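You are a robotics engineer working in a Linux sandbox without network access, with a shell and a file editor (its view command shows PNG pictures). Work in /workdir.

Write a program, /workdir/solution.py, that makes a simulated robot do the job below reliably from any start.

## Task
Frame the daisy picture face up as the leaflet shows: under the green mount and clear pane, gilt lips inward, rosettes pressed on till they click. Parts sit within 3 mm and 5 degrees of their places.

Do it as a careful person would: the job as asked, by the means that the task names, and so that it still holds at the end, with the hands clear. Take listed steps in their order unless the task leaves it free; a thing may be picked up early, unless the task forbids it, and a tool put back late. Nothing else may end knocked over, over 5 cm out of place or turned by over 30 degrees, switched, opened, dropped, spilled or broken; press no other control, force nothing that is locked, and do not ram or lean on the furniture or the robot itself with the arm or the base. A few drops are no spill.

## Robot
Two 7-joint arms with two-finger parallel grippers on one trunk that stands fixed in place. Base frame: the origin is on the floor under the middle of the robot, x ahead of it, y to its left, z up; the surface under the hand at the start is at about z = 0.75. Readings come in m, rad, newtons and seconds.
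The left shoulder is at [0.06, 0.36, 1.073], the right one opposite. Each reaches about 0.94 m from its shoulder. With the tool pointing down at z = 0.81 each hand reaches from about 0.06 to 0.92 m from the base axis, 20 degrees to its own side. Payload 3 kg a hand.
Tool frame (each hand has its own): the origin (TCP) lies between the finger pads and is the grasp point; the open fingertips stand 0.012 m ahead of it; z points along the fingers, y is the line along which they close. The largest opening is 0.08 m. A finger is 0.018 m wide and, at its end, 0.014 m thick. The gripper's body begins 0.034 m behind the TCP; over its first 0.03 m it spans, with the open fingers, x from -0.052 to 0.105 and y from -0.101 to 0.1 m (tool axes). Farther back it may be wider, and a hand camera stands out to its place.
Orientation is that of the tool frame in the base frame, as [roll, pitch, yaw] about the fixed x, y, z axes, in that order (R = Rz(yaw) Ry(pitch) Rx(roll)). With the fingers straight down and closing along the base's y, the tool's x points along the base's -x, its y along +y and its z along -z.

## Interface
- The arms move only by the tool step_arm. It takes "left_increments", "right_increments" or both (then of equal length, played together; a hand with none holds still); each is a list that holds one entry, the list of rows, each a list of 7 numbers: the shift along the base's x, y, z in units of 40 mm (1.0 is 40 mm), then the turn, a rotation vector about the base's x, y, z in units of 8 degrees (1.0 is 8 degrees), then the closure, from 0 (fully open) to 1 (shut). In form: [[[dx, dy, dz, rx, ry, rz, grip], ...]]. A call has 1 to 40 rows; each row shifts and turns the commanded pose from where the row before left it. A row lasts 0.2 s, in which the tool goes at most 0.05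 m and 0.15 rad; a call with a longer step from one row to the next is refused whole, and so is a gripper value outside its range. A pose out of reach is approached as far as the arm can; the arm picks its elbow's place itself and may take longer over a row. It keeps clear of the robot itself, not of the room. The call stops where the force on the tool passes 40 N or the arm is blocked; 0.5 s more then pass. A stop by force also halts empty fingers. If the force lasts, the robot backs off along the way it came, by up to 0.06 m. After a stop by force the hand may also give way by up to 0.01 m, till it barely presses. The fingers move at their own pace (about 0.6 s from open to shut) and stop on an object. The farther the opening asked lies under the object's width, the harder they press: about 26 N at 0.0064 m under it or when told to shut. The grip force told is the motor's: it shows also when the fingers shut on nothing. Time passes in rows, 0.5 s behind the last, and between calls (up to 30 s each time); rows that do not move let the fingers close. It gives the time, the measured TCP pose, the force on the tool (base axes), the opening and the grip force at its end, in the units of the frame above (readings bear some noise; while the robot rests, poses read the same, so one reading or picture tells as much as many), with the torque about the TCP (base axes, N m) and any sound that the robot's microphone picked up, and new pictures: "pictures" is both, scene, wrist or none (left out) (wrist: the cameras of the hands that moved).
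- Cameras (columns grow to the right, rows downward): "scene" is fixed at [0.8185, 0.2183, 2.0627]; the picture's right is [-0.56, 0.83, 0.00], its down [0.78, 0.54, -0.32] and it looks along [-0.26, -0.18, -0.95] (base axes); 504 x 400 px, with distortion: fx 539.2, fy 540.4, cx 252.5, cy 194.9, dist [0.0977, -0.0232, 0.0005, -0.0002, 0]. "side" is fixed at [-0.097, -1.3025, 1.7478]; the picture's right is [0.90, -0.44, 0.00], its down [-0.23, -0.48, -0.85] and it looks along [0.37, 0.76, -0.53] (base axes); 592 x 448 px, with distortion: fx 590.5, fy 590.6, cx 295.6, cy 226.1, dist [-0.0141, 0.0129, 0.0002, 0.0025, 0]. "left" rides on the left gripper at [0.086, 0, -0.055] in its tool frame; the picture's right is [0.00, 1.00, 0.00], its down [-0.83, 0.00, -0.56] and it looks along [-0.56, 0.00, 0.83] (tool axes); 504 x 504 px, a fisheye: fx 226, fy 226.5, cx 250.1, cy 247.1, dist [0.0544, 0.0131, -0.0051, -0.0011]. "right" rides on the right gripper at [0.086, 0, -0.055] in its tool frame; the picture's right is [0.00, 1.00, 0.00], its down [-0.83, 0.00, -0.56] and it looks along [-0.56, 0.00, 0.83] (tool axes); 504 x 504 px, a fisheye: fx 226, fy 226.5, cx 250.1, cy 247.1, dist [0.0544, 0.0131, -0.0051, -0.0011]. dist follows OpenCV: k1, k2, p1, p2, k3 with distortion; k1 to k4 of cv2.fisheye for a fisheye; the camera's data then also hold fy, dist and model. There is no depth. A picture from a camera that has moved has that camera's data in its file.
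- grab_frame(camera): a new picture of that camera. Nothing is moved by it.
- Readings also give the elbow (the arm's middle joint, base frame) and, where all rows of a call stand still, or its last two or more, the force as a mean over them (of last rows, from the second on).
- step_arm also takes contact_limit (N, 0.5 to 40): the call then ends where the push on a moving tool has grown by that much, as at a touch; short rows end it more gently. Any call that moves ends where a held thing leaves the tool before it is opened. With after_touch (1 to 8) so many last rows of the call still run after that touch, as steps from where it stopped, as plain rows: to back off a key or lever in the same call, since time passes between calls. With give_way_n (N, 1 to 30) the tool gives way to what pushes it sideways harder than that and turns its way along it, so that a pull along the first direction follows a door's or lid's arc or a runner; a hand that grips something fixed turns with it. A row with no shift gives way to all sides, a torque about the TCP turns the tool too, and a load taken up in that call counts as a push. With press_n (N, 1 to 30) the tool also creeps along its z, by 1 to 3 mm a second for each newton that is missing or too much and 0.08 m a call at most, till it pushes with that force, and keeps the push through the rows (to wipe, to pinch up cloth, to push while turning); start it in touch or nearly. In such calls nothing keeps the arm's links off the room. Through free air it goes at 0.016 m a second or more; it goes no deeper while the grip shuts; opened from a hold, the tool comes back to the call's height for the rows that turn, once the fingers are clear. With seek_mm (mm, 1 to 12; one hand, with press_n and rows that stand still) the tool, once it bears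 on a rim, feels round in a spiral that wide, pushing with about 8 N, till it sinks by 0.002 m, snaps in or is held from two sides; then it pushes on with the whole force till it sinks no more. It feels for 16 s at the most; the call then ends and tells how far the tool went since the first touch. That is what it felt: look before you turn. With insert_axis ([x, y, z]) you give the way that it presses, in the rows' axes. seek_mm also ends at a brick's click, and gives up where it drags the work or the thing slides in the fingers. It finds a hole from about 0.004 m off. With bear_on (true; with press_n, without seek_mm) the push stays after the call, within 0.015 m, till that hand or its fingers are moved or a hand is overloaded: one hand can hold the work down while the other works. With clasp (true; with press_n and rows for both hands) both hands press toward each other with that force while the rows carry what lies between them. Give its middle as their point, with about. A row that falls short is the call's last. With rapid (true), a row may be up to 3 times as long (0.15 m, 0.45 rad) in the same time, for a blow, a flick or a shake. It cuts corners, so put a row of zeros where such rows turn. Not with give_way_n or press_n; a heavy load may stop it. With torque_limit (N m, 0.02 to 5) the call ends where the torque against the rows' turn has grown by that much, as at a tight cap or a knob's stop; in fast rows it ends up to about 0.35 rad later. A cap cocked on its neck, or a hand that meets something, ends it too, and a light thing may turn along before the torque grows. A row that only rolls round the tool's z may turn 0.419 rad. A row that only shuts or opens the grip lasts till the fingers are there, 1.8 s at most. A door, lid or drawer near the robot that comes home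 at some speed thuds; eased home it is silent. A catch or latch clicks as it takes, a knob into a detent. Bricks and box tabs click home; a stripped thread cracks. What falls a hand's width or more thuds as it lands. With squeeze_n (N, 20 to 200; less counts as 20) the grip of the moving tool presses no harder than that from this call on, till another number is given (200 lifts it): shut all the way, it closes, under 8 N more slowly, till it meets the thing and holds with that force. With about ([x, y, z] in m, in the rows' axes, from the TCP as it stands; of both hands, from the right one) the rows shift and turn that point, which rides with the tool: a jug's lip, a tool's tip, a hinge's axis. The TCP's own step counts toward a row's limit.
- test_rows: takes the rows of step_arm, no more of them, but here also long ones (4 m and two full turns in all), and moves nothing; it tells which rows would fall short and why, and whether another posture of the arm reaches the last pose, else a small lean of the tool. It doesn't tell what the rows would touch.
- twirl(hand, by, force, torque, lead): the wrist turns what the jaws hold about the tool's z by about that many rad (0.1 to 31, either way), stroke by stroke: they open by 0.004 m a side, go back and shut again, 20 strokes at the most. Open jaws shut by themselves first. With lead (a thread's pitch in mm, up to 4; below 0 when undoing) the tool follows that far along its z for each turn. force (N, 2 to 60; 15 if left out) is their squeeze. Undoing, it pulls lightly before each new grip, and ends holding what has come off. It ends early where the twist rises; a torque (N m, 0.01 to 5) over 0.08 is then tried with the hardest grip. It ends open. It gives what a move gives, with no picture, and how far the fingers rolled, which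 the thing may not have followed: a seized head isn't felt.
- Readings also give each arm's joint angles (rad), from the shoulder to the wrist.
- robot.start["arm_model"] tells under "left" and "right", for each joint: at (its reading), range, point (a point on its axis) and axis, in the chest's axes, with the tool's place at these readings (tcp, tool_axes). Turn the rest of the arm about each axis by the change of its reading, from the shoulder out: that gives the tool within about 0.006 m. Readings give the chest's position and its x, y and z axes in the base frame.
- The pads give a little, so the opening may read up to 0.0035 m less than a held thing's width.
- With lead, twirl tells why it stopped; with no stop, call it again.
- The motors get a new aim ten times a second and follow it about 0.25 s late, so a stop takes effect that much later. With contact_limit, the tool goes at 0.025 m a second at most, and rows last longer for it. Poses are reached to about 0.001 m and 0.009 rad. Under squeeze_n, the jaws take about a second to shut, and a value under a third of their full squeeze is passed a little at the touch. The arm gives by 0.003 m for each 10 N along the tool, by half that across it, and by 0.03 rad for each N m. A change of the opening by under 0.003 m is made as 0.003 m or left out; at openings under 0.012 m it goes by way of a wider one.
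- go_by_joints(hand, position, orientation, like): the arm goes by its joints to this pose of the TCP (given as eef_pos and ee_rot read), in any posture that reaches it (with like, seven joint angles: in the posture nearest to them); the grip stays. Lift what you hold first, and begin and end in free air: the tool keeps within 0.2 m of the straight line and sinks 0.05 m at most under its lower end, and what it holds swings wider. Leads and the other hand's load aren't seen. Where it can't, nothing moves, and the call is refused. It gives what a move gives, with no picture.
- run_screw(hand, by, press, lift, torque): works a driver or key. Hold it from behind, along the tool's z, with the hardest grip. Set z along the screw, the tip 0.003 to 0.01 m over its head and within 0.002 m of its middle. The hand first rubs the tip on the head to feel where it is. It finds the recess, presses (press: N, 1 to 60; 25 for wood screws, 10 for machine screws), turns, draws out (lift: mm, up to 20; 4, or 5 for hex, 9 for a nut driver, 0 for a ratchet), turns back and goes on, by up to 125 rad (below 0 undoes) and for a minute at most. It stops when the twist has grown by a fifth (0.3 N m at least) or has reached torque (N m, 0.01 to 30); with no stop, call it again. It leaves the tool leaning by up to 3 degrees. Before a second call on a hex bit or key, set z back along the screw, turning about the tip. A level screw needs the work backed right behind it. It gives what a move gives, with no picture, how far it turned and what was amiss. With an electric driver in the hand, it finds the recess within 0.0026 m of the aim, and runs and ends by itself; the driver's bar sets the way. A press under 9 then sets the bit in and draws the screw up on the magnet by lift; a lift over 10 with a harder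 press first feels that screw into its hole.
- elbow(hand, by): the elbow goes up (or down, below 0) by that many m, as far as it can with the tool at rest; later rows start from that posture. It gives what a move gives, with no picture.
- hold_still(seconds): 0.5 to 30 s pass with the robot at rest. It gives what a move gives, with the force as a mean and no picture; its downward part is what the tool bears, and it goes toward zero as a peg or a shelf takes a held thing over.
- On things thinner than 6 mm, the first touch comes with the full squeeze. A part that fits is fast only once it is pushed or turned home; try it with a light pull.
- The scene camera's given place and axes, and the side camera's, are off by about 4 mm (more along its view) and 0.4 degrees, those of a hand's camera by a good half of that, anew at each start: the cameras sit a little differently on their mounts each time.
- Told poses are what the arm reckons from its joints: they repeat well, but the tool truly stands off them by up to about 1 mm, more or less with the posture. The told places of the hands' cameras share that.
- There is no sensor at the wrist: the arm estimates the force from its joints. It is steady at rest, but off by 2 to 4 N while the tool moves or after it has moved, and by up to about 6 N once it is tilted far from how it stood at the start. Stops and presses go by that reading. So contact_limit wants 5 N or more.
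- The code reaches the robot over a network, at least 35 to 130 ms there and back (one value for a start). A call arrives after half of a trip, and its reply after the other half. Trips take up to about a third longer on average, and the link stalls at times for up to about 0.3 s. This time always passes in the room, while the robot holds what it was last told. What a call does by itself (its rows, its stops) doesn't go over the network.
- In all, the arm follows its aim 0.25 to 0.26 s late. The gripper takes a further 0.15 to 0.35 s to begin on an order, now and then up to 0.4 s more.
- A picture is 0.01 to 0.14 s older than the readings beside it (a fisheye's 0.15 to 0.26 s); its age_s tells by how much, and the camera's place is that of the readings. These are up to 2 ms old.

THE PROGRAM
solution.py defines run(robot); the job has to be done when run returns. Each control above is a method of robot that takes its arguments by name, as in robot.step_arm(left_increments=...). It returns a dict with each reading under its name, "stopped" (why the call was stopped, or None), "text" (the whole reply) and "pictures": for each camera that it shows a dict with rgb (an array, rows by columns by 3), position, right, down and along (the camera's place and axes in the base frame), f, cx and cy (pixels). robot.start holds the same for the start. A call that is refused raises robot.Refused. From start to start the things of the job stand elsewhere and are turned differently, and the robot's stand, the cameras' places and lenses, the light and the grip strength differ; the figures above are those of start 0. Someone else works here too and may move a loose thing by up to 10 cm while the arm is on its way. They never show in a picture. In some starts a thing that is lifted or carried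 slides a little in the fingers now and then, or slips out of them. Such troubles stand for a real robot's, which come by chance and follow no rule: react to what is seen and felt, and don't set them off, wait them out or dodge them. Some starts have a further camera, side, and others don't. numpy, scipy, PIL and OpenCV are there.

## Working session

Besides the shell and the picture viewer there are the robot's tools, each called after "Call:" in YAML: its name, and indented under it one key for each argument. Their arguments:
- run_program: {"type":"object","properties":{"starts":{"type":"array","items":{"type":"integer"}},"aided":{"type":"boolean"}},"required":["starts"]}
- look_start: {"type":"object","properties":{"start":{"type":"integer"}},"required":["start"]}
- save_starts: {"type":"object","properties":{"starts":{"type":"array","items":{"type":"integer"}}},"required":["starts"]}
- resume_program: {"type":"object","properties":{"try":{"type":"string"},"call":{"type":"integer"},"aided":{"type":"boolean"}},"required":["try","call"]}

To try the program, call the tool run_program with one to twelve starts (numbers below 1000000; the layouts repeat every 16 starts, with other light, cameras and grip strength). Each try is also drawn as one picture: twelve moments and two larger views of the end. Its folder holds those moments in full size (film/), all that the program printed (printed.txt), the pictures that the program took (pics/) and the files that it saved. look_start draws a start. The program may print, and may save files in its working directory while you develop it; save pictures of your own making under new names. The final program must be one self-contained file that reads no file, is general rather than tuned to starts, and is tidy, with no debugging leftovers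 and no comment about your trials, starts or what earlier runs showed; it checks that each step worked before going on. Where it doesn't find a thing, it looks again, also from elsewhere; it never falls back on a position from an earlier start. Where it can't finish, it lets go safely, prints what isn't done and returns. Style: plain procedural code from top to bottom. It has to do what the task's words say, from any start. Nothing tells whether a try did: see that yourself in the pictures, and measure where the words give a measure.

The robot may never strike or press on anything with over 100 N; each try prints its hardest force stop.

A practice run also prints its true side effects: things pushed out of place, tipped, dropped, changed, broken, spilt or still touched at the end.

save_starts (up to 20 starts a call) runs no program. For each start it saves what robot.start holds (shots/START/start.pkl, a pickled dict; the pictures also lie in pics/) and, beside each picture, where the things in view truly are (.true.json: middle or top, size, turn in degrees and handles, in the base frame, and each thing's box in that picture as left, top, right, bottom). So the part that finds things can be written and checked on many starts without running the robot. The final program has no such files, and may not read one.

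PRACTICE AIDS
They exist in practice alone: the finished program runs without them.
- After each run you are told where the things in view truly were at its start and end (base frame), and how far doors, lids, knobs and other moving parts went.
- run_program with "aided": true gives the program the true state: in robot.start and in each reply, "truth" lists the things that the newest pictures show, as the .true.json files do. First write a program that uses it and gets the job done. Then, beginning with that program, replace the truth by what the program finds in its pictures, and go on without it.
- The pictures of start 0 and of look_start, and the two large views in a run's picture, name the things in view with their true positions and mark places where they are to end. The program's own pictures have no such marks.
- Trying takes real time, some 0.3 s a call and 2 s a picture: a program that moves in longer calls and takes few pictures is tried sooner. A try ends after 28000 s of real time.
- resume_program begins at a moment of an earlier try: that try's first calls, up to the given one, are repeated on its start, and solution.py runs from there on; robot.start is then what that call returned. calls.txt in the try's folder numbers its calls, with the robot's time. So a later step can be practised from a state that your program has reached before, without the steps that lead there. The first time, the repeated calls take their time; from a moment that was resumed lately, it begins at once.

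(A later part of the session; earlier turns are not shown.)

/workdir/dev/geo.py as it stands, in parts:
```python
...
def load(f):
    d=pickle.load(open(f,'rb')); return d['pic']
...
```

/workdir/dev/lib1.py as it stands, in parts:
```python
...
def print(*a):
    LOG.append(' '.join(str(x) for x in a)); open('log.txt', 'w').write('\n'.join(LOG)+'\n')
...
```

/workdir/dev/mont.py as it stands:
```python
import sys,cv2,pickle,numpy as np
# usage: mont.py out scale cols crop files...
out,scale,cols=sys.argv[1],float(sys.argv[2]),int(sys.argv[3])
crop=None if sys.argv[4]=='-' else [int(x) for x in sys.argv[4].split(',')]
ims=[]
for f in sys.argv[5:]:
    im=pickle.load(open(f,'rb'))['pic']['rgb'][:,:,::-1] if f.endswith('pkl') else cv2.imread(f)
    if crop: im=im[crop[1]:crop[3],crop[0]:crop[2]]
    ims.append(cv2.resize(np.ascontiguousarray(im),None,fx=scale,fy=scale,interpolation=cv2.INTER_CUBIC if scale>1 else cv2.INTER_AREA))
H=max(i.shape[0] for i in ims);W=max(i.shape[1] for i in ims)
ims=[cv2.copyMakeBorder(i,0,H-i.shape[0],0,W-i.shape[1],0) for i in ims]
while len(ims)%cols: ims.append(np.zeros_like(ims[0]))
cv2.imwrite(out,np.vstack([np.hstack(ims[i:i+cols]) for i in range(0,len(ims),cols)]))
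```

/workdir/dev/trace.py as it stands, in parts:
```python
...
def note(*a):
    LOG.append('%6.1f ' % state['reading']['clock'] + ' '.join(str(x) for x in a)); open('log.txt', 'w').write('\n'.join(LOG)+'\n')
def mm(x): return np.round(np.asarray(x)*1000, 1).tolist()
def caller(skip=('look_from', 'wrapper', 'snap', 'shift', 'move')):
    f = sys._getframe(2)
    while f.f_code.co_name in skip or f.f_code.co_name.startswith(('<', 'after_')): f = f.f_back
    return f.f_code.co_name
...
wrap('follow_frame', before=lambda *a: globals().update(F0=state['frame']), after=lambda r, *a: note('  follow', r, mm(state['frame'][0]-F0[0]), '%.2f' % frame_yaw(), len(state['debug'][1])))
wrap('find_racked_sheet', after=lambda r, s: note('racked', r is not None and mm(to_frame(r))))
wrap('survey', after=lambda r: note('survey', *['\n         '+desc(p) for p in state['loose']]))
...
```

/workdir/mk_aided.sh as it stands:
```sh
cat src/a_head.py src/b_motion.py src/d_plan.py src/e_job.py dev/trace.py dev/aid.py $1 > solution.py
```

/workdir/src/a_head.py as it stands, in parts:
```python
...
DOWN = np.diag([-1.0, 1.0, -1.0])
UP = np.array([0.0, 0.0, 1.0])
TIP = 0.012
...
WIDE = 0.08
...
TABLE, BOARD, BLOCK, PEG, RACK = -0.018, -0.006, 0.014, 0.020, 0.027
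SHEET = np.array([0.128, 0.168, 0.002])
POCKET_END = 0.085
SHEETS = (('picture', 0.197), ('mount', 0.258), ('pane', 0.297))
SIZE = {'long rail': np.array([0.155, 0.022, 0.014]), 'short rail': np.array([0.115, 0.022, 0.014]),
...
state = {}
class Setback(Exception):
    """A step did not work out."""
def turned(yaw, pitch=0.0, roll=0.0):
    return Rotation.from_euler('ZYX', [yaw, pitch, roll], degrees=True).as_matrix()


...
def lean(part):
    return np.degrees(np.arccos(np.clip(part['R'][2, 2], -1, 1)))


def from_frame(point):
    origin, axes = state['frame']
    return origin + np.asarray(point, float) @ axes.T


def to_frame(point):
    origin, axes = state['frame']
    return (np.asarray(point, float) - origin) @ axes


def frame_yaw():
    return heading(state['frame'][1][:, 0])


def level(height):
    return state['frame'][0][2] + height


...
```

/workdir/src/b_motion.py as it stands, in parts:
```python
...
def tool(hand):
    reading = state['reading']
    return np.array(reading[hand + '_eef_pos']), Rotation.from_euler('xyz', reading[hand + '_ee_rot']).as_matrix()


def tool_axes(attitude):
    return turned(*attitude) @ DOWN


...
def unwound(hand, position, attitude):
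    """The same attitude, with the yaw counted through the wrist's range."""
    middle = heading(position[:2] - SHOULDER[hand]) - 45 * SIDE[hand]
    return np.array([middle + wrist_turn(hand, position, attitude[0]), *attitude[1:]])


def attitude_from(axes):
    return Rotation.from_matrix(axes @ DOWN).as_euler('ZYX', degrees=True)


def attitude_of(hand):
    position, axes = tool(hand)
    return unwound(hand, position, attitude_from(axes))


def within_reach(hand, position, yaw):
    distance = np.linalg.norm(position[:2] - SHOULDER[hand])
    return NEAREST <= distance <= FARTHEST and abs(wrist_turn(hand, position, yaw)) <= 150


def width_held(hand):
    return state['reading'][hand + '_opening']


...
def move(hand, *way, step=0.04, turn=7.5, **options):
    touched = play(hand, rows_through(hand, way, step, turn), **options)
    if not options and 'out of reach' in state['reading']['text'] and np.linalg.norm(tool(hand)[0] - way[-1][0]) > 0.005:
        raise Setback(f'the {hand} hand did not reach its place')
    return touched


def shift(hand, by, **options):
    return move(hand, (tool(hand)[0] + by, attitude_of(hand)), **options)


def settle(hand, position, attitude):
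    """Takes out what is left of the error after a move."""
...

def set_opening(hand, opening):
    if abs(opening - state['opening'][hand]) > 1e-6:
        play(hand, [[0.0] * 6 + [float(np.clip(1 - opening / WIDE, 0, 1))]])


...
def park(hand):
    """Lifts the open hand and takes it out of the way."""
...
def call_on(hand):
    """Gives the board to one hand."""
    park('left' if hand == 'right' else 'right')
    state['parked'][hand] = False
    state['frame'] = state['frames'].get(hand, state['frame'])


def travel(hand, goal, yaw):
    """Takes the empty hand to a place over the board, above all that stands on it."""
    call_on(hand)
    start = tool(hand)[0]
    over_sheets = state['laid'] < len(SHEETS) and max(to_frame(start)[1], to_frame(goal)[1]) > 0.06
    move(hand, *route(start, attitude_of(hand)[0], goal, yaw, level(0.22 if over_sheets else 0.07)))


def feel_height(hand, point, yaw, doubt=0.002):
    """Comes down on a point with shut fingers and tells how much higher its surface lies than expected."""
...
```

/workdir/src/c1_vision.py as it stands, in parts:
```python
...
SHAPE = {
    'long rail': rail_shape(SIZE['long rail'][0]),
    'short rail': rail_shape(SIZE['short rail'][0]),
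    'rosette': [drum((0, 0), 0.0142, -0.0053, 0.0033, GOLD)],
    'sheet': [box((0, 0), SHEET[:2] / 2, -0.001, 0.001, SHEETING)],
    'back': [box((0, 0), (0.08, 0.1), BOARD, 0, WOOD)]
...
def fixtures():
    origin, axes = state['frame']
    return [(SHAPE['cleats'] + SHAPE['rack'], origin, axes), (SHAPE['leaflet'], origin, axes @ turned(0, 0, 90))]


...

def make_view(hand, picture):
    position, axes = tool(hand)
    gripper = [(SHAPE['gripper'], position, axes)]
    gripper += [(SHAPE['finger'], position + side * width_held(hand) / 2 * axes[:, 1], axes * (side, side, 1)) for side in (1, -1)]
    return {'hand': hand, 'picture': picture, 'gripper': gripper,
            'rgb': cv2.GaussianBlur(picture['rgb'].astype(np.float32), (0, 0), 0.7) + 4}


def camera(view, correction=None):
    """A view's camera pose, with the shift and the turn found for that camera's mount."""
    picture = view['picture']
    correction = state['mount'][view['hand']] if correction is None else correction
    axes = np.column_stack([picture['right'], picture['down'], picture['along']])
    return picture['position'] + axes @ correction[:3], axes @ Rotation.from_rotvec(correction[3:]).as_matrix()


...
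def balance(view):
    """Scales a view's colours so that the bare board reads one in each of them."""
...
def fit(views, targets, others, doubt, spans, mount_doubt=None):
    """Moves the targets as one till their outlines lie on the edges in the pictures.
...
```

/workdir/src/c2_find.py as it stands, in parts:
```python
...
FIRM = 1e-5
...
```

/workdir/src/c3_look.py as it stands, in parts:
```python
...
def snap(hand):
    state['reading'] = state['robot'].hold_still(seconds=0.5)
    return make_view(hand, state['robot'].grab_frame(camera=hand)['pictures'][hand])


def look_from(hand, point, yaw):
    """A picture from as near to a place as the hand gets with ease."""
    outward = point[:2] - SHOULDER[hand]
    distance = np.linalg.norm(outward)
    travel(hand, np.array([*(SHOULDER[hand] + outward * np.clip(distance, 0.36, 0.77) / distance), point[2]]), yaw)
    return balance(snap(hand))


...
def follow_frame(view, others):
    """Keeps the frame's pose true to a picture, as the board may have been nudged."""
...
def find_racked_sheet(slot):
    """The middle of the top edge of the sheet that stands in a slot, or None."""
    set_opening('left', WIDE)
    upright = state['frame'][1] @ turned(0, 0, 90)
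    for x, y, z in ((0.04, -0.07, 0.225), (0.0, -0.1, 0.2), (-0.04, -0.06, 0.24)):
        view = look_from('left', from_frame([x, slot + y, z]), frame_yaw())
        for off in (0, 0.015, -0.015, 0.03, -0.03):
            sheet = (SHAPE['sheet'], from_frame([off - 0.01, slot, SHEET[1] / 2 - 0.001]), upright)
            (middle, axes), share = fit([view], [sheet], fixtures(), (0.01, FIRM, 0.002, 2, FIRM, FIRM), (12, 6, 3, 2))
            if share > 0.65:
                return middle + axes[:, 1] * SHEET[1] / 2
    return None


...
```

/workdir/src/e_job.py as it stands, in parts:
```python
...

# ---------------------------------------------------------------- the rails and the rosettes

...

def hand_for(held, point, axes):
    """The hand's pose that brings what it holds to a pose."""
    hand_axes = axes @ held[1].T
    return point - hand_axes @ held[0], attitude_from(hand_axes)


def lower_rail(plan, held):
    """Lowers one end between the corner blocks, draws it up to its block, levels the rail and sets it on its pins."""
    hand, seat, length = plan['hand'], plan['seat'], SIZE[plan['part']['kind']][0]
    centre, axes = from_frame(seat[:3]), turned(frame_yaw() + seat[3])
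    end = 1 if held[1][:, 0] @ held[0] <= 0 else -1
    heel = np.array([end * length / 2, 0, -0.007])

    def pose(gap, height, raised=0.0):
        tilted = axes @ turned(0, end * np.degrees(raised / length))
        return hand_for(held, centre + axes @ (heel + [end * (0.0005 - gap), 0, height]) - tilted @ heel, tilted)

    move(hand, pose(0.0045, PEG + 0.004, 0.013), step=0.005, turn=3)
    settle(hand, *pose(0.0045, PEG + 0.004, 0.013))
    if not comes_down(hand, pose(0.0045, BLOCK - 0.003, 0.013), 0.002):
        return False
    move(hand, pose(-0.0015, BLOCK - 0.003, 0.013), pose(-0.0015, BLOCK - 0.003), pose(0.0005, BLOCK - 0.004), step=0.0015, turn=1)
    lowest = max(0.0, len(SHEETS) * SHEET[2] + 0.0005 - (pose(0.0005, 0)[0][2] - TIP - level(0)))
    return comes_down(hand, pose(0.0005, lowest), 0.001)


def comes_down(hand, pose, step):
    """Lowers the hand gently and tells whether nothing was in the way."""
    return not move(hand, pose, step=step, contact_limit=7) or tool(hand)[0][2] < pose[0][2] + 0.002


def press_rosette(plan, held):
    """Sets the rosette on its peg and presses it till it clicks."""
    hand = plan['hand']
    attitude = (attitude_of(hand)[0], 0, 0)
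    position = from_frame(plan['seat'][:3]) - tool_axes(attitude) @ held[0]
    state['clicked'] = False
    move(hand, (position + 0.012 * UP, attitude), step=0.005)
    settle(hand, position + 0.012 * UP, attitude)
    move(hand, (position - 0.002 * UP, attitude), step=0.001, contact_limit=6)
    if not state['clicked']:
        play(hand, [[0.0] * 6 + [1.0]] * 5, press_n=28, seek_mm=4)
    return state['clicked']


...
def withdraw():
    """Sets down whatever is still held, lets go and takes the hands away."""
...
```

```bash
cd /workdir; for s in 6 9 10; do echo == $s; cut -c1-170 runs/013_start$s/log.txt | tail -n +5 | head -34; done; for s in 6 9 10; do ls runs/013_start$s/*.pkl | tail -n +9 | head -8| sed 's/.*\///' | tr '\n' ' '; echo; done; sed -n 60,120p runs/013_start10/calls.txt | cut -c1-150
```

```text
== 6
  74.4 racked [-10.4, 196.9, 167.0]
  79.9    free take_sheet [-0.0, -0.8, 0.9] [-1.5, -0.5, 1.4]
  84.7    TEXT lay_sheet ['stopped in row 6 (left hand): the held thing left the tool; the commanded pose is now the measured one']
  84.7 RAISE move Setback('the part slipped out of the fingers')
  99.2 racked False
  99.2 RAISE next_step Setback('the picture is not in the rack')
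 114.8 racked False
 114.8 RAISE next_step Setback('the picture is not in the rack')
 130.3 racked False
 130.3 RAISE next_step Setback('the picture is not in the rack')
 144.6 racked False
 144.6 RAISE next_step Setback('the picture is not in the rack')
 160.1 racked False
 160.1 RAISE next_step Setback('the picture is not in the rack')
 163.9 END ['picture', 'mount', 'pane', 'long rail', 'long rail', 'short rail', 'short rail', 'rosette', 'rosette', 'rosette', 'rosette']
== 9
  75.3 racked [-9.8, 197.1, 167.0]
  82.3    free take_sheet [-0.2, 0.0, -0.1] [-1.1, 1.1, -0.2]
  85.4    TEXT take_sheet ['stopped in row 5 (left hand): the held thing left the tool; the commanded pose is now the measured one']
  85.4 RAISE move Setback('the part slipped out of the fingers')
  95.3 racked [-10.0, 206.6, 166.9]
 100.8    free take_sheet [0.4, 0.3, -0.0] [1.1, 0.2, -3.0]
 109.5    free lay_sheet [0.3, 0.2, 0.2] [1.3, 1.4, -1.5]
 133.4   felt 0.2
 141.1   felt -0.1
 145.2   follow True [-0.6, 0.5, 0.0] -0.20 139
 149.9 racked [-10.9, 259.2, 166.8]
 156.9    free take_sheet [0.4, 0.5, -0.6] [0.4, 0.2, 0.4]
 165.4    free lay_sheet [-0.1, 0.1, 0.3] [2.0, 2.0, 0.0]
 191.6   felt -0.3
 199.5   felt -0.3
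 203.6   follow True [-0.0, 0.2, 0.0] -0.09 137
 208.4 racked [-10.2, 303.7, 167.0]
 215.4    free take_sheet [0.4, 0.3, -0.2] [-0.2, 0.1, -0.4]
 220.5    TEXT lay_sheet ['stopped in row 8 (left hand): the force on the tool passed its limit at 40 N (the readings are from after the ']
 220.5 RAISE move Setback('the left hand was stopped: stopped in row 8 (left hand): the force on the tool passed its limit at 40 N (the readings are from after the stop);
 221.6    touch withdraw [0.6, 0.0, 168.4] [-1.3, 6.7, -0.8]
 233.7 racked [-13.0, 271.6, 162.4]
 239.8    free take_sheet [-0.8, -0.1, -0.2] [-1.2, 0.3, -0.2]
 241.2 RAISE next_step Setback('the fingers did not shut on the pane')
 250.5 racked [-11.1, 272.3, 162.5]
 257.4    free take_sheet [-0.3, 0.6, -0.3] [0.7, -0.4, 1.6]
 258.4 RAISE next_step Setback('the fingers did not shut on the pane')
 267.7 racked [-9.3, 272.4, 162.4]
 274.5    free take_sheet [-0.3, 0.6, -0.7] [-0.7, 0.9, 1.2]
 275.8 RAISE next_step Setback('the fingers did not shut on the pane')
 285.0 racked [-29.5, 271.6, 162.4]
 293.0    free take_sheet [-0.4, 0.5, 0.2] [0.0, 1.5, 1.4]
 294.2 RAISE next_step Setback('the fingers did not shut on the pane')
 297.2 END ['pane', 'long rail', 'long rail', 'short rail', 'short rail', 'rosette', 'rosette', 'rosette', 'rosette']
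== 10
  76.7 racked [-9.9, 196.9, 167.0]
  83.4    free take_sheet [-0.4, 0.3, -0.4] [0.3, -0.5, 0.8]
  92.0    free lay_sheet [0.1, -0.3, -0.4] [2.1, 0.5, -0.1]
 116.8   felt 0.4
 124.9   felt 0.4
 129.4   follow True [0.3, -0.7, 0.0] 0.35 136
 134.0 racked [-9.0, 258.0, 166.9]
 141.2    free take_sheet [-0.2, 0.4, 0.3] [1.1, -0.6, 1.2]
 150.4    free lay_sheet [-0.3, 0.4, -0.4] [0.3, 0.9, 0.7]
 175.8   felt 0.3
 183.5   felt -0.0
 187.8   follow True [0.1, -0.1, 0.0] 0.24 134
 192.4 racked [-9.5, 297.4, 167.0]
 199.7    free take_sheet [-0.8, 0.2, -0.7] [0.8, -0.6, 0.8]
 205.6    TEXT lay_sheet ['stopped in row 12 (left hand): the force on the tool passed its limit at 44 N (the readings are from after the']
 205.6 RAISE move Setback('the left hand was stopped: stopped in row 12 (left hand): the force on the tool passed its limit at 44 N (the readings are from after the stop)
 207.7    touch withdraw [0.0, 0.4, 151.2] [1.4, -0.5, -0.6]
 223.8 racked False
 223.8 RAISE next_step Setback('the pane is not in the rack')
 237.8 racked False
 237.8 RAISE next_step Setback('the pane is not in the rack')
 251.7 racked False
 251.7 RAISE next_step Setback('the pane is not in the rack')
 265.6 racked False
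 265.6 RAISE next_step Setback('the pane is not in the rack')
 281.0 racked False
 281.0 RAISE next_step Setback('the pane is not in the rack')
 284.0 END ['pane', 'long rail', 'long rail', 'short rail', 'short rail', 'rosette', 'rosette', 'rosette', 'rosette']
008_find_racked_sheet.pkl 009_find_racked_sheet.pkl 010_find_racked_sheet.pkl 011_find_racked_sheet.pkl 012_find_racked_sheet.pkl 013_find_racked_sheet.pkl 014_find_racked_sheet.pkl 015_find_racked_sheet.pkl 
008_find_racked_sheet.pkl 009_find_racked_sheet.pkl 010_put_in_sheet.pkl 011_find_racked_sheet.pkl 012_put_in_sheet.pkl 013_find_racked_sheet.pkl 014_find_racked_sheet.pkl 015_find_racked_sheet.pkl 
008_find_racked_sheet.pkl 009_put_in_sheet.pkl 010_find_racked_sheet.pkl 011_put_in_sheet.pkl 012_find_racked_sheet.pkl 013_find_racked_sheet.pkl 014_find_racked_sheet.pkl 015_find_racked_sheet.pkl 
60 124.9 s step_arm
61 126.5 s step_arm
62 128.2 s step_arm
63 129.4 s hold_still
64 129.5 s grab_frame
65 132.8 s step_arm
66 134.0 s hold_still
67 134.1 s grab_frame
68 135.8 s step_arm
69 137.5 s step_arm
70 138.3 s step_arm
71 139.2 s step_arm
72 141.2 s step_arm
73 142.5 s step_arm
74 144.2 s step_arm
75 147.5 s step_arm
76 148.9 s step_arm
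77 150.4 s step_arm
78 151.2 s step_arm
79 155.5 s step_arm
80 156.5 s step_arm
81 160.6 s step_arm
82 163.6 s step_arm
83 164.7 s step_arm
84 166.5 s step_arm
85 168.2 s step_arm
86 169.8 s step_arm
87 174.6 s step_arm
88 175.8 s step_arm
89 177.9 s step_arm
90 182.3 s step_arm
91 183.5 s step_arm
92 185.0 s step_arm
93 186.6 s step_arm
94 187.8 s hold_still
95 187.9 s grab_frame
96 191.2 s step_arm
97 192.4 s hold_still
98 192.5 s grab_frame
99 194.0 s step_arm
100 195.7 s step_arm
101 196.8 s step_arm
102 197.6 s step_arm
103 199.7 s step_arm
104 200.9 s step_arm
105 202.6 s step_arm
106 205.6 s step_arm
107 207.7 s step_arm
108 209.0 s step_arm
109 213.0 s step_arm
110 216.2 s step_arm
111 217.4 s hold_still
112 217.5 s grab_frame
113 219.6 s step_arm
114 220.7 s hold_still
115 220.8 s grab_frame
116 222.7 s step_arm
117 223.8 s hold_still
118 224.0 s grab_frame
119 226.9 s step_arm
120 230.2 s step_arm
```

View /workdir/runs/013_start10/film.png

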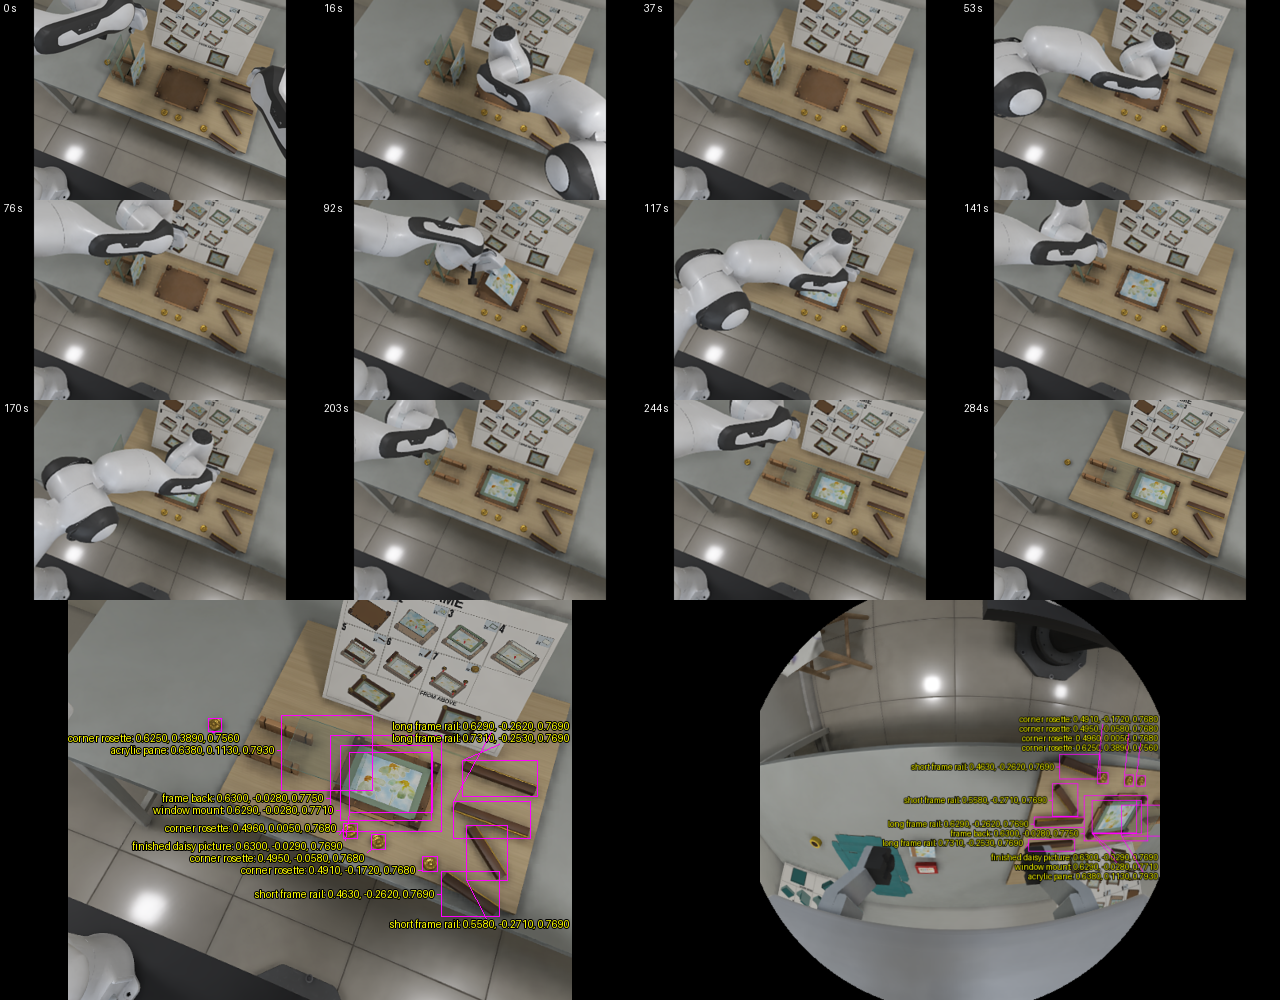

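```bash
cd /workdir && python3 dev/mont.py pics/m1.png 1 3 - runs/013_start6/00[9]_*.pkl runs/013_start6/01[01]_*.pkl runs/013_start10/01[345]_*.pkl; python3 - <<'E'
import pickle,glob
for f in ('runs/013_start6/009_find_racked_sheet.pkl','runs/013_start10/013_find_racked_sheet.pkl'):
    for t in pickle.load(open(f,'rb'))['truth']:
        if 'pict' in t['name'] or 'pane' in t['name']: print(t)
E
grep -h "left the tool" -B1 runs/*/log.txt | cut -c1-150; grep -l "left the tool" runs/*/log.txt runs/*/printed.txt
```

```text
{'name': 'finished daisy picture', 'centre': [0.519, 0.252, 0.807], 'size': [0.168, 0.128, 0.002], 'yaw': -90.0, 'tilt': 31, 'foot_top_z': [0.762, 0.851]}
{'name': 'acrylic pane', 'centre': [0.515, 0.369, 0.851], 'size': [0.168, 0.128, 0.002], 'yaw': 90.0, 'tilt': 91, 'foot_top_z': [0.767, 0.935]}
{'name': 'finished daisy picture', 'centre': [0.63, -0.029, 0.769], 'size': [0.168, 0.128, 0.002], 'yaw': -90.0, 'tilt': 0, 'foot_top_z': [0.768, 0.77]}
{'name': 'acrylic pane', 'centre': [0.638, 0.113, 0.793], 'size': [0.168, 0.128, 0.002], 'yaw': -87.0, 'tilt': 4, 'foot_top_z': [0.786, 0.8]}
   grip pane t 102.8 [ 0.3  0.9 70.3] yaw 90 tilt 91 op 0.0021 24.2
   TEXT ['stopped in row 9 (left hand): the held thing left the tool; the commanded pose is now the measured one']
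--
   grip short frame rail t 231.8 [0.6 0.1 6.1] yaw 0 tilt 0 op 0.0217 25.3
   TEXT ['stopped in row 3 (right hand): the held thing left the tool; the commanded pose is now the measured one']
--
   grip long frame rail t 158.0 [-0.3 -0.6  6.1] yaw 0 tilt 1 op 0.0216 25.0
   TEXT ['stopped in row 4 (right hand): the held thing left the tool; the commanded pose is now the measured one']
--
 598.4    free pick_up [0.8, -0.1, -0.2] [-0.1, -0.9, -0.2]
 601.0    TEXT pick_up ['stopped in row 5 (left hand): the held thing left the tool; the commanded pose is now the measured one']
--
  79.9    free take_sheet [-0.0, -0.8, 0.9] [-1.5, -0.5, 1.4]
  84.7    TEXT lay_sheet ['stopped in row 6 (left hand): the held thing left the tool; the commanded pose is now the measured one']
--
  82.3    free take_sheet [-0.2, 0.0, -0.1] [-1.1, 1.1, -0.2]
  85.4    TEXT take_sheet ['stopped in row 5 (left hand): the held thing left the tool; the commanded pose is now the measured one']
runs/009_start2/log.txt
runs/009_start6/log.txt
runs/009_start9/log.txt
runs/012_start2/log.txt
runs/013_start6/log.txt
runs/013_start9/log.txt
runs/008_start2/printed.txt
runs/008_start6/printed.txt
```

View /workdir/pics/m1.png

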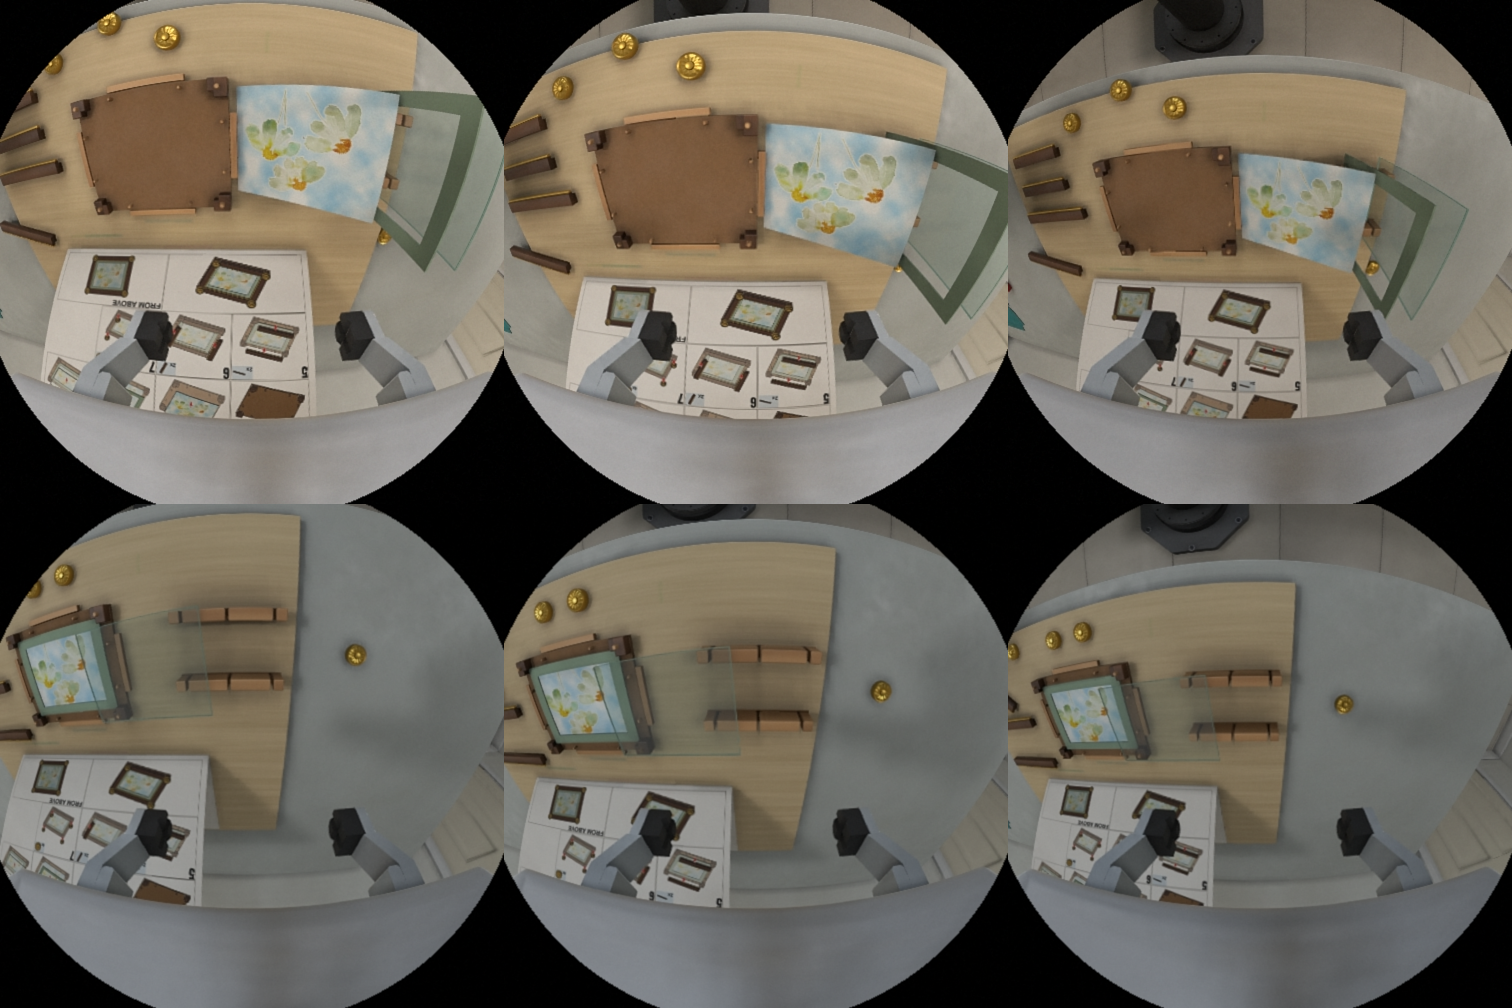

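```bash
cd /workdir && git init -q 2>/dev/null; mkdir -p old && cp -r src old/src_013 && python3 - <<'E'
s=open('src/e_job.py').read()
a=s.index("# ---------------------------------------------------------------- the rails and the rosettes")
rest=s[a:]
h=rest[rest.index("def hand_for"):rest.index("def lower_rail")]
rest=rest.replace(h,'')
open('src/f_job.py','w').write('\n\n'+rest)
b=open('src/b_motion.py').read()
b=b.replace("def within_reach",h+"def within_reach")
open('src/b_motion.py','w').write(b)
E
rm -rf src/e_job.py .git; sed -i 's/\[a-e\]/[a-f]/g' mk.sh
cat > src/e_sheets.py <<'E'


# ---------------------------------------------------------------- the sheets
# A sheet's edges are named by the turn from the frame's axes to axes whose y points out through that edge.
# What the hand holds is given as the pose, in the tool's axes, of the sheet's middle with the held edge's axes.

CLEAR_HEIGHT = RACK + 0.012


def half_sizes(edge):
    """Half of a sheet's size along an edge and across it."""
    return SHEET[:2] / 2 if edge % 180 == 0 else SHEET[1::-1] / 2


def lowest_corner(middle, axes, edge):
    return middle[2] - np.abs(axes[2, :2]) @ half_sizes(edge)


def over_pocket(held, edge, x, y, z, slope, skew=0.0):
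    """The hand's pose when the leading corner of the held sheet is so far from its place in the pocket."""
    (along, across), pocket = half_sizes(edge), turned(frame_yaw() + edge)
    axes = pocket @ turned(skew, 0, slope)
    corner = state['frame'][0] + pocket @ [along + x, y - across - PLAY, state['laid'] * SHEET[2] + z]
    return hand_for(held, corner + axes @ [-along, across, 0], axes)


def way_to_pocket(held, edge, position, attitude):
    """Waypoints that bring the lifted sheet over the frame, and only there turn it to its slope."""
    goal, goal_attitude = over_pocket(held, edge, 0, 0.025, PEG + 0.008, SLOPE)
    start_attitude, goal_attitude = unwound('left', position, attitude), unwound('left', goal, goal_attitude)
    middle, goal_middle = position + tool_axes(attitude) @ held[0], goal + tool_axes(goal_attitude) @ held[0]
    way = []
    for share in np.linspace(0, 1, 7):
        attitude = start_attitude + share * (goal_attitude - start_attitude)
        axes = tool_axes(attitude)
        rise = level(CLEAR_HEIGHT) - lowest_corner(goal_middle, axes @ held[1], edge) if share else middle[2] - goal_middle[2]
        way.append((goal_middle + max(rise, 0) * UP - axes @ held[0], attitude))
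    return way + [(goal, goal_attitude)]


def under_sheet(held, edge, slope):
    """The hand's pose and opening when its lower finger bears the raised edge of a sheet that stands in the pocket."""
    across, pocket, fallen = half_sizes(edge)[1], turned(frame_yaw() + edge), 39 - slope
    grip, facing = -held[0] @ held[1][:, 0], np.sign(-held[1][0, 0])
    axes, opening = pocket @ tool_axes((0, 0, 0.3 * fallen - 46)), min(WIDE, 0.024 + 0.004 * fallen)
    foot = np.array([grip, 0.0005 - across - PLAY, state['laid'] * SHEET[2]])
    point = state['frame'][0] + pocket @ (foot + 2 * across * turned(0, 0, slope)[:, 1])
    return point - axes @ [0, opening / 2, 0.0003 * fallen - 0.004], attitude_from(axes * (facing, facing, 1)), opening


def lay_sheet(held, edge):
    """Stands the held sheet's lower edge in the pocket's far end, one corner first, and lets it down on a finger."""
    def pose(x, y, z, skew):
        return over_pocket(held, edge, x, y, z, SLOPE, skew)

    move('left', pose(-0.004, 0.02, 0.012, -4), step=0.008)
    if not comes_down('left', pose(-0.004, 0.013, 0.0035, -4), 0.003):
        raise Setback('the sheet met something over the pocket')
    settle('left', *pose(-0.004, 0.013, 0.0035, -4))
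    move('left', pose(-0.004, 0.0025, 0.0035, -4), pose(0.002, 0.0025, 0.0035, -4), pose(0.002, 0.0025, 0.0035, 0),
         pose(0, 0.0015, 0.003, 0), pose(0, 0, 0.0015, 0), step=0.002, turn=1)
    set_opening('left', 0.012)
    last = np.degrees(0.0205 / (2 * half_sizes(edge)[1]))
    move('left', *[under_sheet(held, edge, slope) for slope in np.linspace(39, last, 17)], step=0.02)
    outward = turned(frame_yaw() + edge)[:, 1]
    shift('left', 0.012 * outward, step=0.001)
    shift('left', 0.06 * UP - 0.01 * outward)
    move('left', (from_frame([0, 0, 0.09]) + 0.03 * outward, (attitude_of('left')[0], 0, 0)))


def take_from_rack(middle, axes):
    """Lifts a sheet out of its slot by the middle of its top edge and leans it back; gives how it is held."""
    top, attitude = middle - axes[:, 1] * SHEET[1] / 2 + SHEET[1] * UP, (frame_yaw(), 0, 0)
    set_opening('left', 0.034)
    travel('left', top + (TIP + 0.01) * UP, frame_yaw())
    settle('left', top + (TIP + 0.01) * UP, attitude)
    if not comes_down('left', (top - 0.012 * UP, attitude), 0.005):
        raise Setback('the fingers met something over the sheet')
    set_opening('left', 0)
    if not 0.001 < width_held('left') < 0.004:
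        raise Setback('the fingers did not shut on the sheet')
    position, hand_axes = tool('left')
    held = hand_axes.T @ [*(top - position)[:2] * (1, 0), top[2] - position[2] - SHEET[1] / 2], DOWN @ turned(0, 0, 90)
    lifted = position + (level(CLEAR_HEIGHT) + SHEET[1] - top[2]) * UP
    move('left', (lifted, attitude), (lifted, (frame_yaw(), 0, -22)), step=0.008, turn=4)
    return held


def put_in_sheet():
    name, slot = SHEETS[state['laid']]
    call_on('left')
    pose = find_racked_sheet(slot)
    if pose is None:
        raise Setback(f'the {name} is not in the rack')
    held, edge = take_from_rack(*pose), 0
    move('left', *way_to_pocket(held, edge, tool('left')[0], attitude_of('left')), step=0.02, turn=4)
    lay_sheet(look_at_held_sheet(held, edge), edge)
    for x, y in ((0.052, -0.02), (-0.052, 0.02)):
        if abs(feel_height('left', from_frame([x, y, (state['laid'] + 1) * SHEET[2]]), frame_yaw())) > 0.0014:
            raise Setback(f'the {name} does not lie flat in the pocket')
    state['laid'] += 1
    set_opening('left', WIDE)
    follow_frame(look_from('left', from_frame([0.02, 0, 0.09]), frame_yaw()), [])
E
python3 - <<'E'
s=open('/workdir/src/a_head.py').read()
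s=s.replace("POCKET_END = 0.085\n","PLAY, SLOPE = 0.001, 42\n")
open('/workdir/src/a_head.py','w').write(s)
s=open('/workdir/src/f_job.py').read()
h=s[s.index("def comes_down"):s.index("def press_rosette")]
s=s.replace(h,''); open('/workdir/src/f_job.py','w').write(s)
b=open('/workdir/src/b_motion.py').read()
b=b.replace("def set_opening",h+"def set_opening"); open('/workdir/src/b_motion.py','w').write(b)
s=open('/workdir/src/c3_look.py').read()
s=s.replace('"""The middle of the top edge of the sheet that stands in a slot, or None."""','"""The pose of the sheet that stands in a slot, or None."""')
s=s.replace("""            (middle, axes), share = fit([view], [sheet], fixtures(), (0.01, FIRM, 0.002, 2, FIRM, FIRM), (12, 6, 3, 2))
            if share > 0.65:
                return middle + axes[:, 1] * SHEET[1] / 2
    return None
""","""            pose, share = fit([view], [sheet], fixtures(), (0.01, FIRM, 0.002, 2, FIRM, FIRM), (12, 6, 3, 2))
            if share > 0.65:
                return pose
    return None


def look_at_held_sheet(held, edge):
    \"\"\"Measures with the right hand's camera how the left hand holds the sheet that hangs over the frame.\"\"\"
    (position, axes), facing = tool('left'), frame_yaw() + (90 if edge == 0 else -90 if edge == 180 else 135)
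    offset = state['frames']['right'][0] - state['frame'][0]
    state['parked']['right'] = False
    move('right', (from_frame([0, -0.15, 0.23]), (facing, 0, 0), WIDE))
    view = balance(snap('right'))
    park('right')
    view['gripper'] += gripper_of('left')
    sheet = (SHAPE['sheet'], position + axes @ held[0] + offset, axes @ held[1] @ turned(-edge))
    (middle, own), share = fit([view], [sheet], fixtures(), (0.004, 0.004, 0.001, 0.3, 0.3, 2), (10, 5, 3, 2))
    note('  sheet in hand', '%.2f' % share, mm(sheet[2].T @ (middle - sheet[1])), np.round(Rotation.from_matrix(sheet[2].T @ own).as_rotvec(degrees=True), 1), mm(offset))  # DEV
    return held
""")
open('/workdir/src/c3_look.py','w').write(s)
s=open('/workdir/src/c1_vision.py').read()
a=s.index("def make_view"); b=s.index("def camera(")
s=s[:a]+'''def gripper_of(hand):
    position, axes = tool(hand)
    fingers = [(SHAPE['finger'], position + side * width_held(hand) / 2 * axes[:, 1], axes * (side, side, 1)) for side in (1, -1)]
    return [(SHAPE['gripper'], position, axes)] + fingers


def make_view(hand, picture):
    return {'hand': hand, 'picture': picture, 'gripper': gripper_of(hand),
            'rgb': cv2.GaussianBlur(picture['rgb'].astype(np.float32), (0, 0), 0.7) + 4}


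'''+s[b:]
open('/workdir/src/c1_vision.py','w').write(s)
s=open('/workdir/dev/trace.py').read()
s=s.replace("r is not None and mm(to_frame(r))","r is not None and (mm(to_frame(r[0])), round(lean({'R': r[1]}), 1))")
s=s.replace("'snap', 'shift', 'move'","'snap', 'shift', 'move', 'comes_down'")
open('/workdir/dev/trace.py','w').write(s)
E
cat > dev/x2.py <<'E'
# drop test: lets a chosen sheet slide out at a chosen moment of its carry, then takes pictures
import os
def pick_case():
    fs = sorted(f for f in os.listdir('/workdir/dev/cases'))
    for f in fs:
        try: os.rename('/workdir/dev/cases/' + f, '/workdir/dev/taken/' + f); return [float(x) for x in f.split('_')[1:]]
        except OSError: pass
_rows = rows_through
_play2 = play
CASE = {}
def play(hand, rows, **options):
    who = caller()
    if 'c' not in CASE: CASE['c'] = pick_case(); CASE['n'] = 0; note('CASE', CASE['c'])
    if CASE['c'] and state['laid'] == CASE['c'][0] and who in ('take_from_rack', 'put_in_sheet') and state['opening']['left'] == 0 and len(rows) > 3 and width_held('left') > 0.001:
        k = int(CASE['c'][1]) - CASE['n']; CASE['n'] += len(rows)
        if k < len(rows):
            CASE['c'] = None
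            if k > 0: _play2(hand, rows[:k])
            state['robot'].step_arm(left_increments=[[[0.0]*6+[0.9]]]); state['opening']['left'] = 0.008
            state['reading'] = state['robot'].hold_still(seconds=1.5)
            note('DROPPED at', mm(to_frame(tool('left')[0])), np.round(attitude_of('left')))
            DROP()
    return _play2(hand, rows, **options)
def DROP():
    withdraw(); call_on('left')
    for y in (0.04, 0.2, 0.34):
        look_from('left', from_frame([0.04, y, 0.24]), frame_yaw())
    raise SystemExit
_run = run
def run(robot):
    try: _run(robot)
    except SystemExit: pass
E
mkdir -p dev/cases dev/taken; rm -f dev/cases/* dev/taken/*; i=10; for c in 0_5 0_6 0_8 0_12 0_16 1_6 1_9 1_15 2_6 2_8 2_12 2_18; do touch dev/cases/${i}_$c; i=$((i+1)); done; sh mk.sh dev/x2.py
```

```text
(no output)
```

Call:
run_program:
  starts: [13]
  aided: true

```text
start 13: the program ran to its end; ended at 105 s after 57 calls; force stops 0; side effects: none; picture: runs/014_start13/film.png
truly, at the start (base frame, m): frame back middle [0.575, 0.07, 0.775], turned -90.0 degrees; finished daisy picture middle [0.565, 0.269, 0.851], turned 90.0 degrees; window mount middle [0.565, 0.324, 0.851], turned -90.0 degrees; acrylic pane middle [0.565, 0.369, 0.851], turned 90.0 degrees; long frame rail middle [0.724, -0.193, 0.769], turned -11.0 degrees; long frame rail middle [0.575, -0.165, 0.769], turned -90.0 degrees; short frame rail middle [0.463, -0.067, 0.769], turned 10.0 degrees; short frame rail middle [0.465, -0.165, 0.769], turned -90.0 degrees; corner rosette middle [0.424, 0.338, 0.768], turned 156.0 degrees; corner rosette middle [0.398, -0.221, 0.764], turned 67.0 degrees; corner rosette middle [0.619, -0.126, 0.768], turned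 -85.0 degrees; corner rosette middle [0.409, -0.17, 0.768], turned -22.0 degrees; framing drawing board middle [0.665, 0.07, 0.773], turned -90.0 degrees; leaflet middle [0.822, 0.07, 0.895], turned -90.0 degrees
truly, at the end (base frame, m): frame back middle [0.575, 0.07, 0.775], turned -90.0 degrees; finished daisy picture middle [0.564, 0.271, 0.851], turned -71.0 degrees; window mount middle [0.565, 0.324, 0.851], turned -90.0 degrees; acrylic pane middle [0.565, 0.369, 0.851], turned 90.0 degrees; long frame rail middle [0.724, -0.193, 0.769], turned -11.0 degrees; long frame rail middle [0.575, -0.165, 0.769], turned -90.0 degrees; short frame rail middle [0.463, -0.067, 0.769], turned 10.0 degrees; short frame rail middle [0.465, -0.165, 0.769], turned -90.0 degrees; corner rosette middle [0.424, 0.338, 0.768], turned 156.0 degrees; corner rosette middle [0.397, -0.221, 0.764], turned 67.0 degrees; corner rosette middle [0.619, -0.126, 0.768], turned -85.0 degrees; corner rosette middle [0.409, -0.17, 0.768], turned -22.0 degrees; daisy card set middle [0.69, -0.607, 0.759], turned -93.0 degrees; framing drawing board middle [0.665, 0.07, 0.773], turned -90.0 degrees; leaflet middle [0.822, 0.07, 0.895], turned -90.0 degrees
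```

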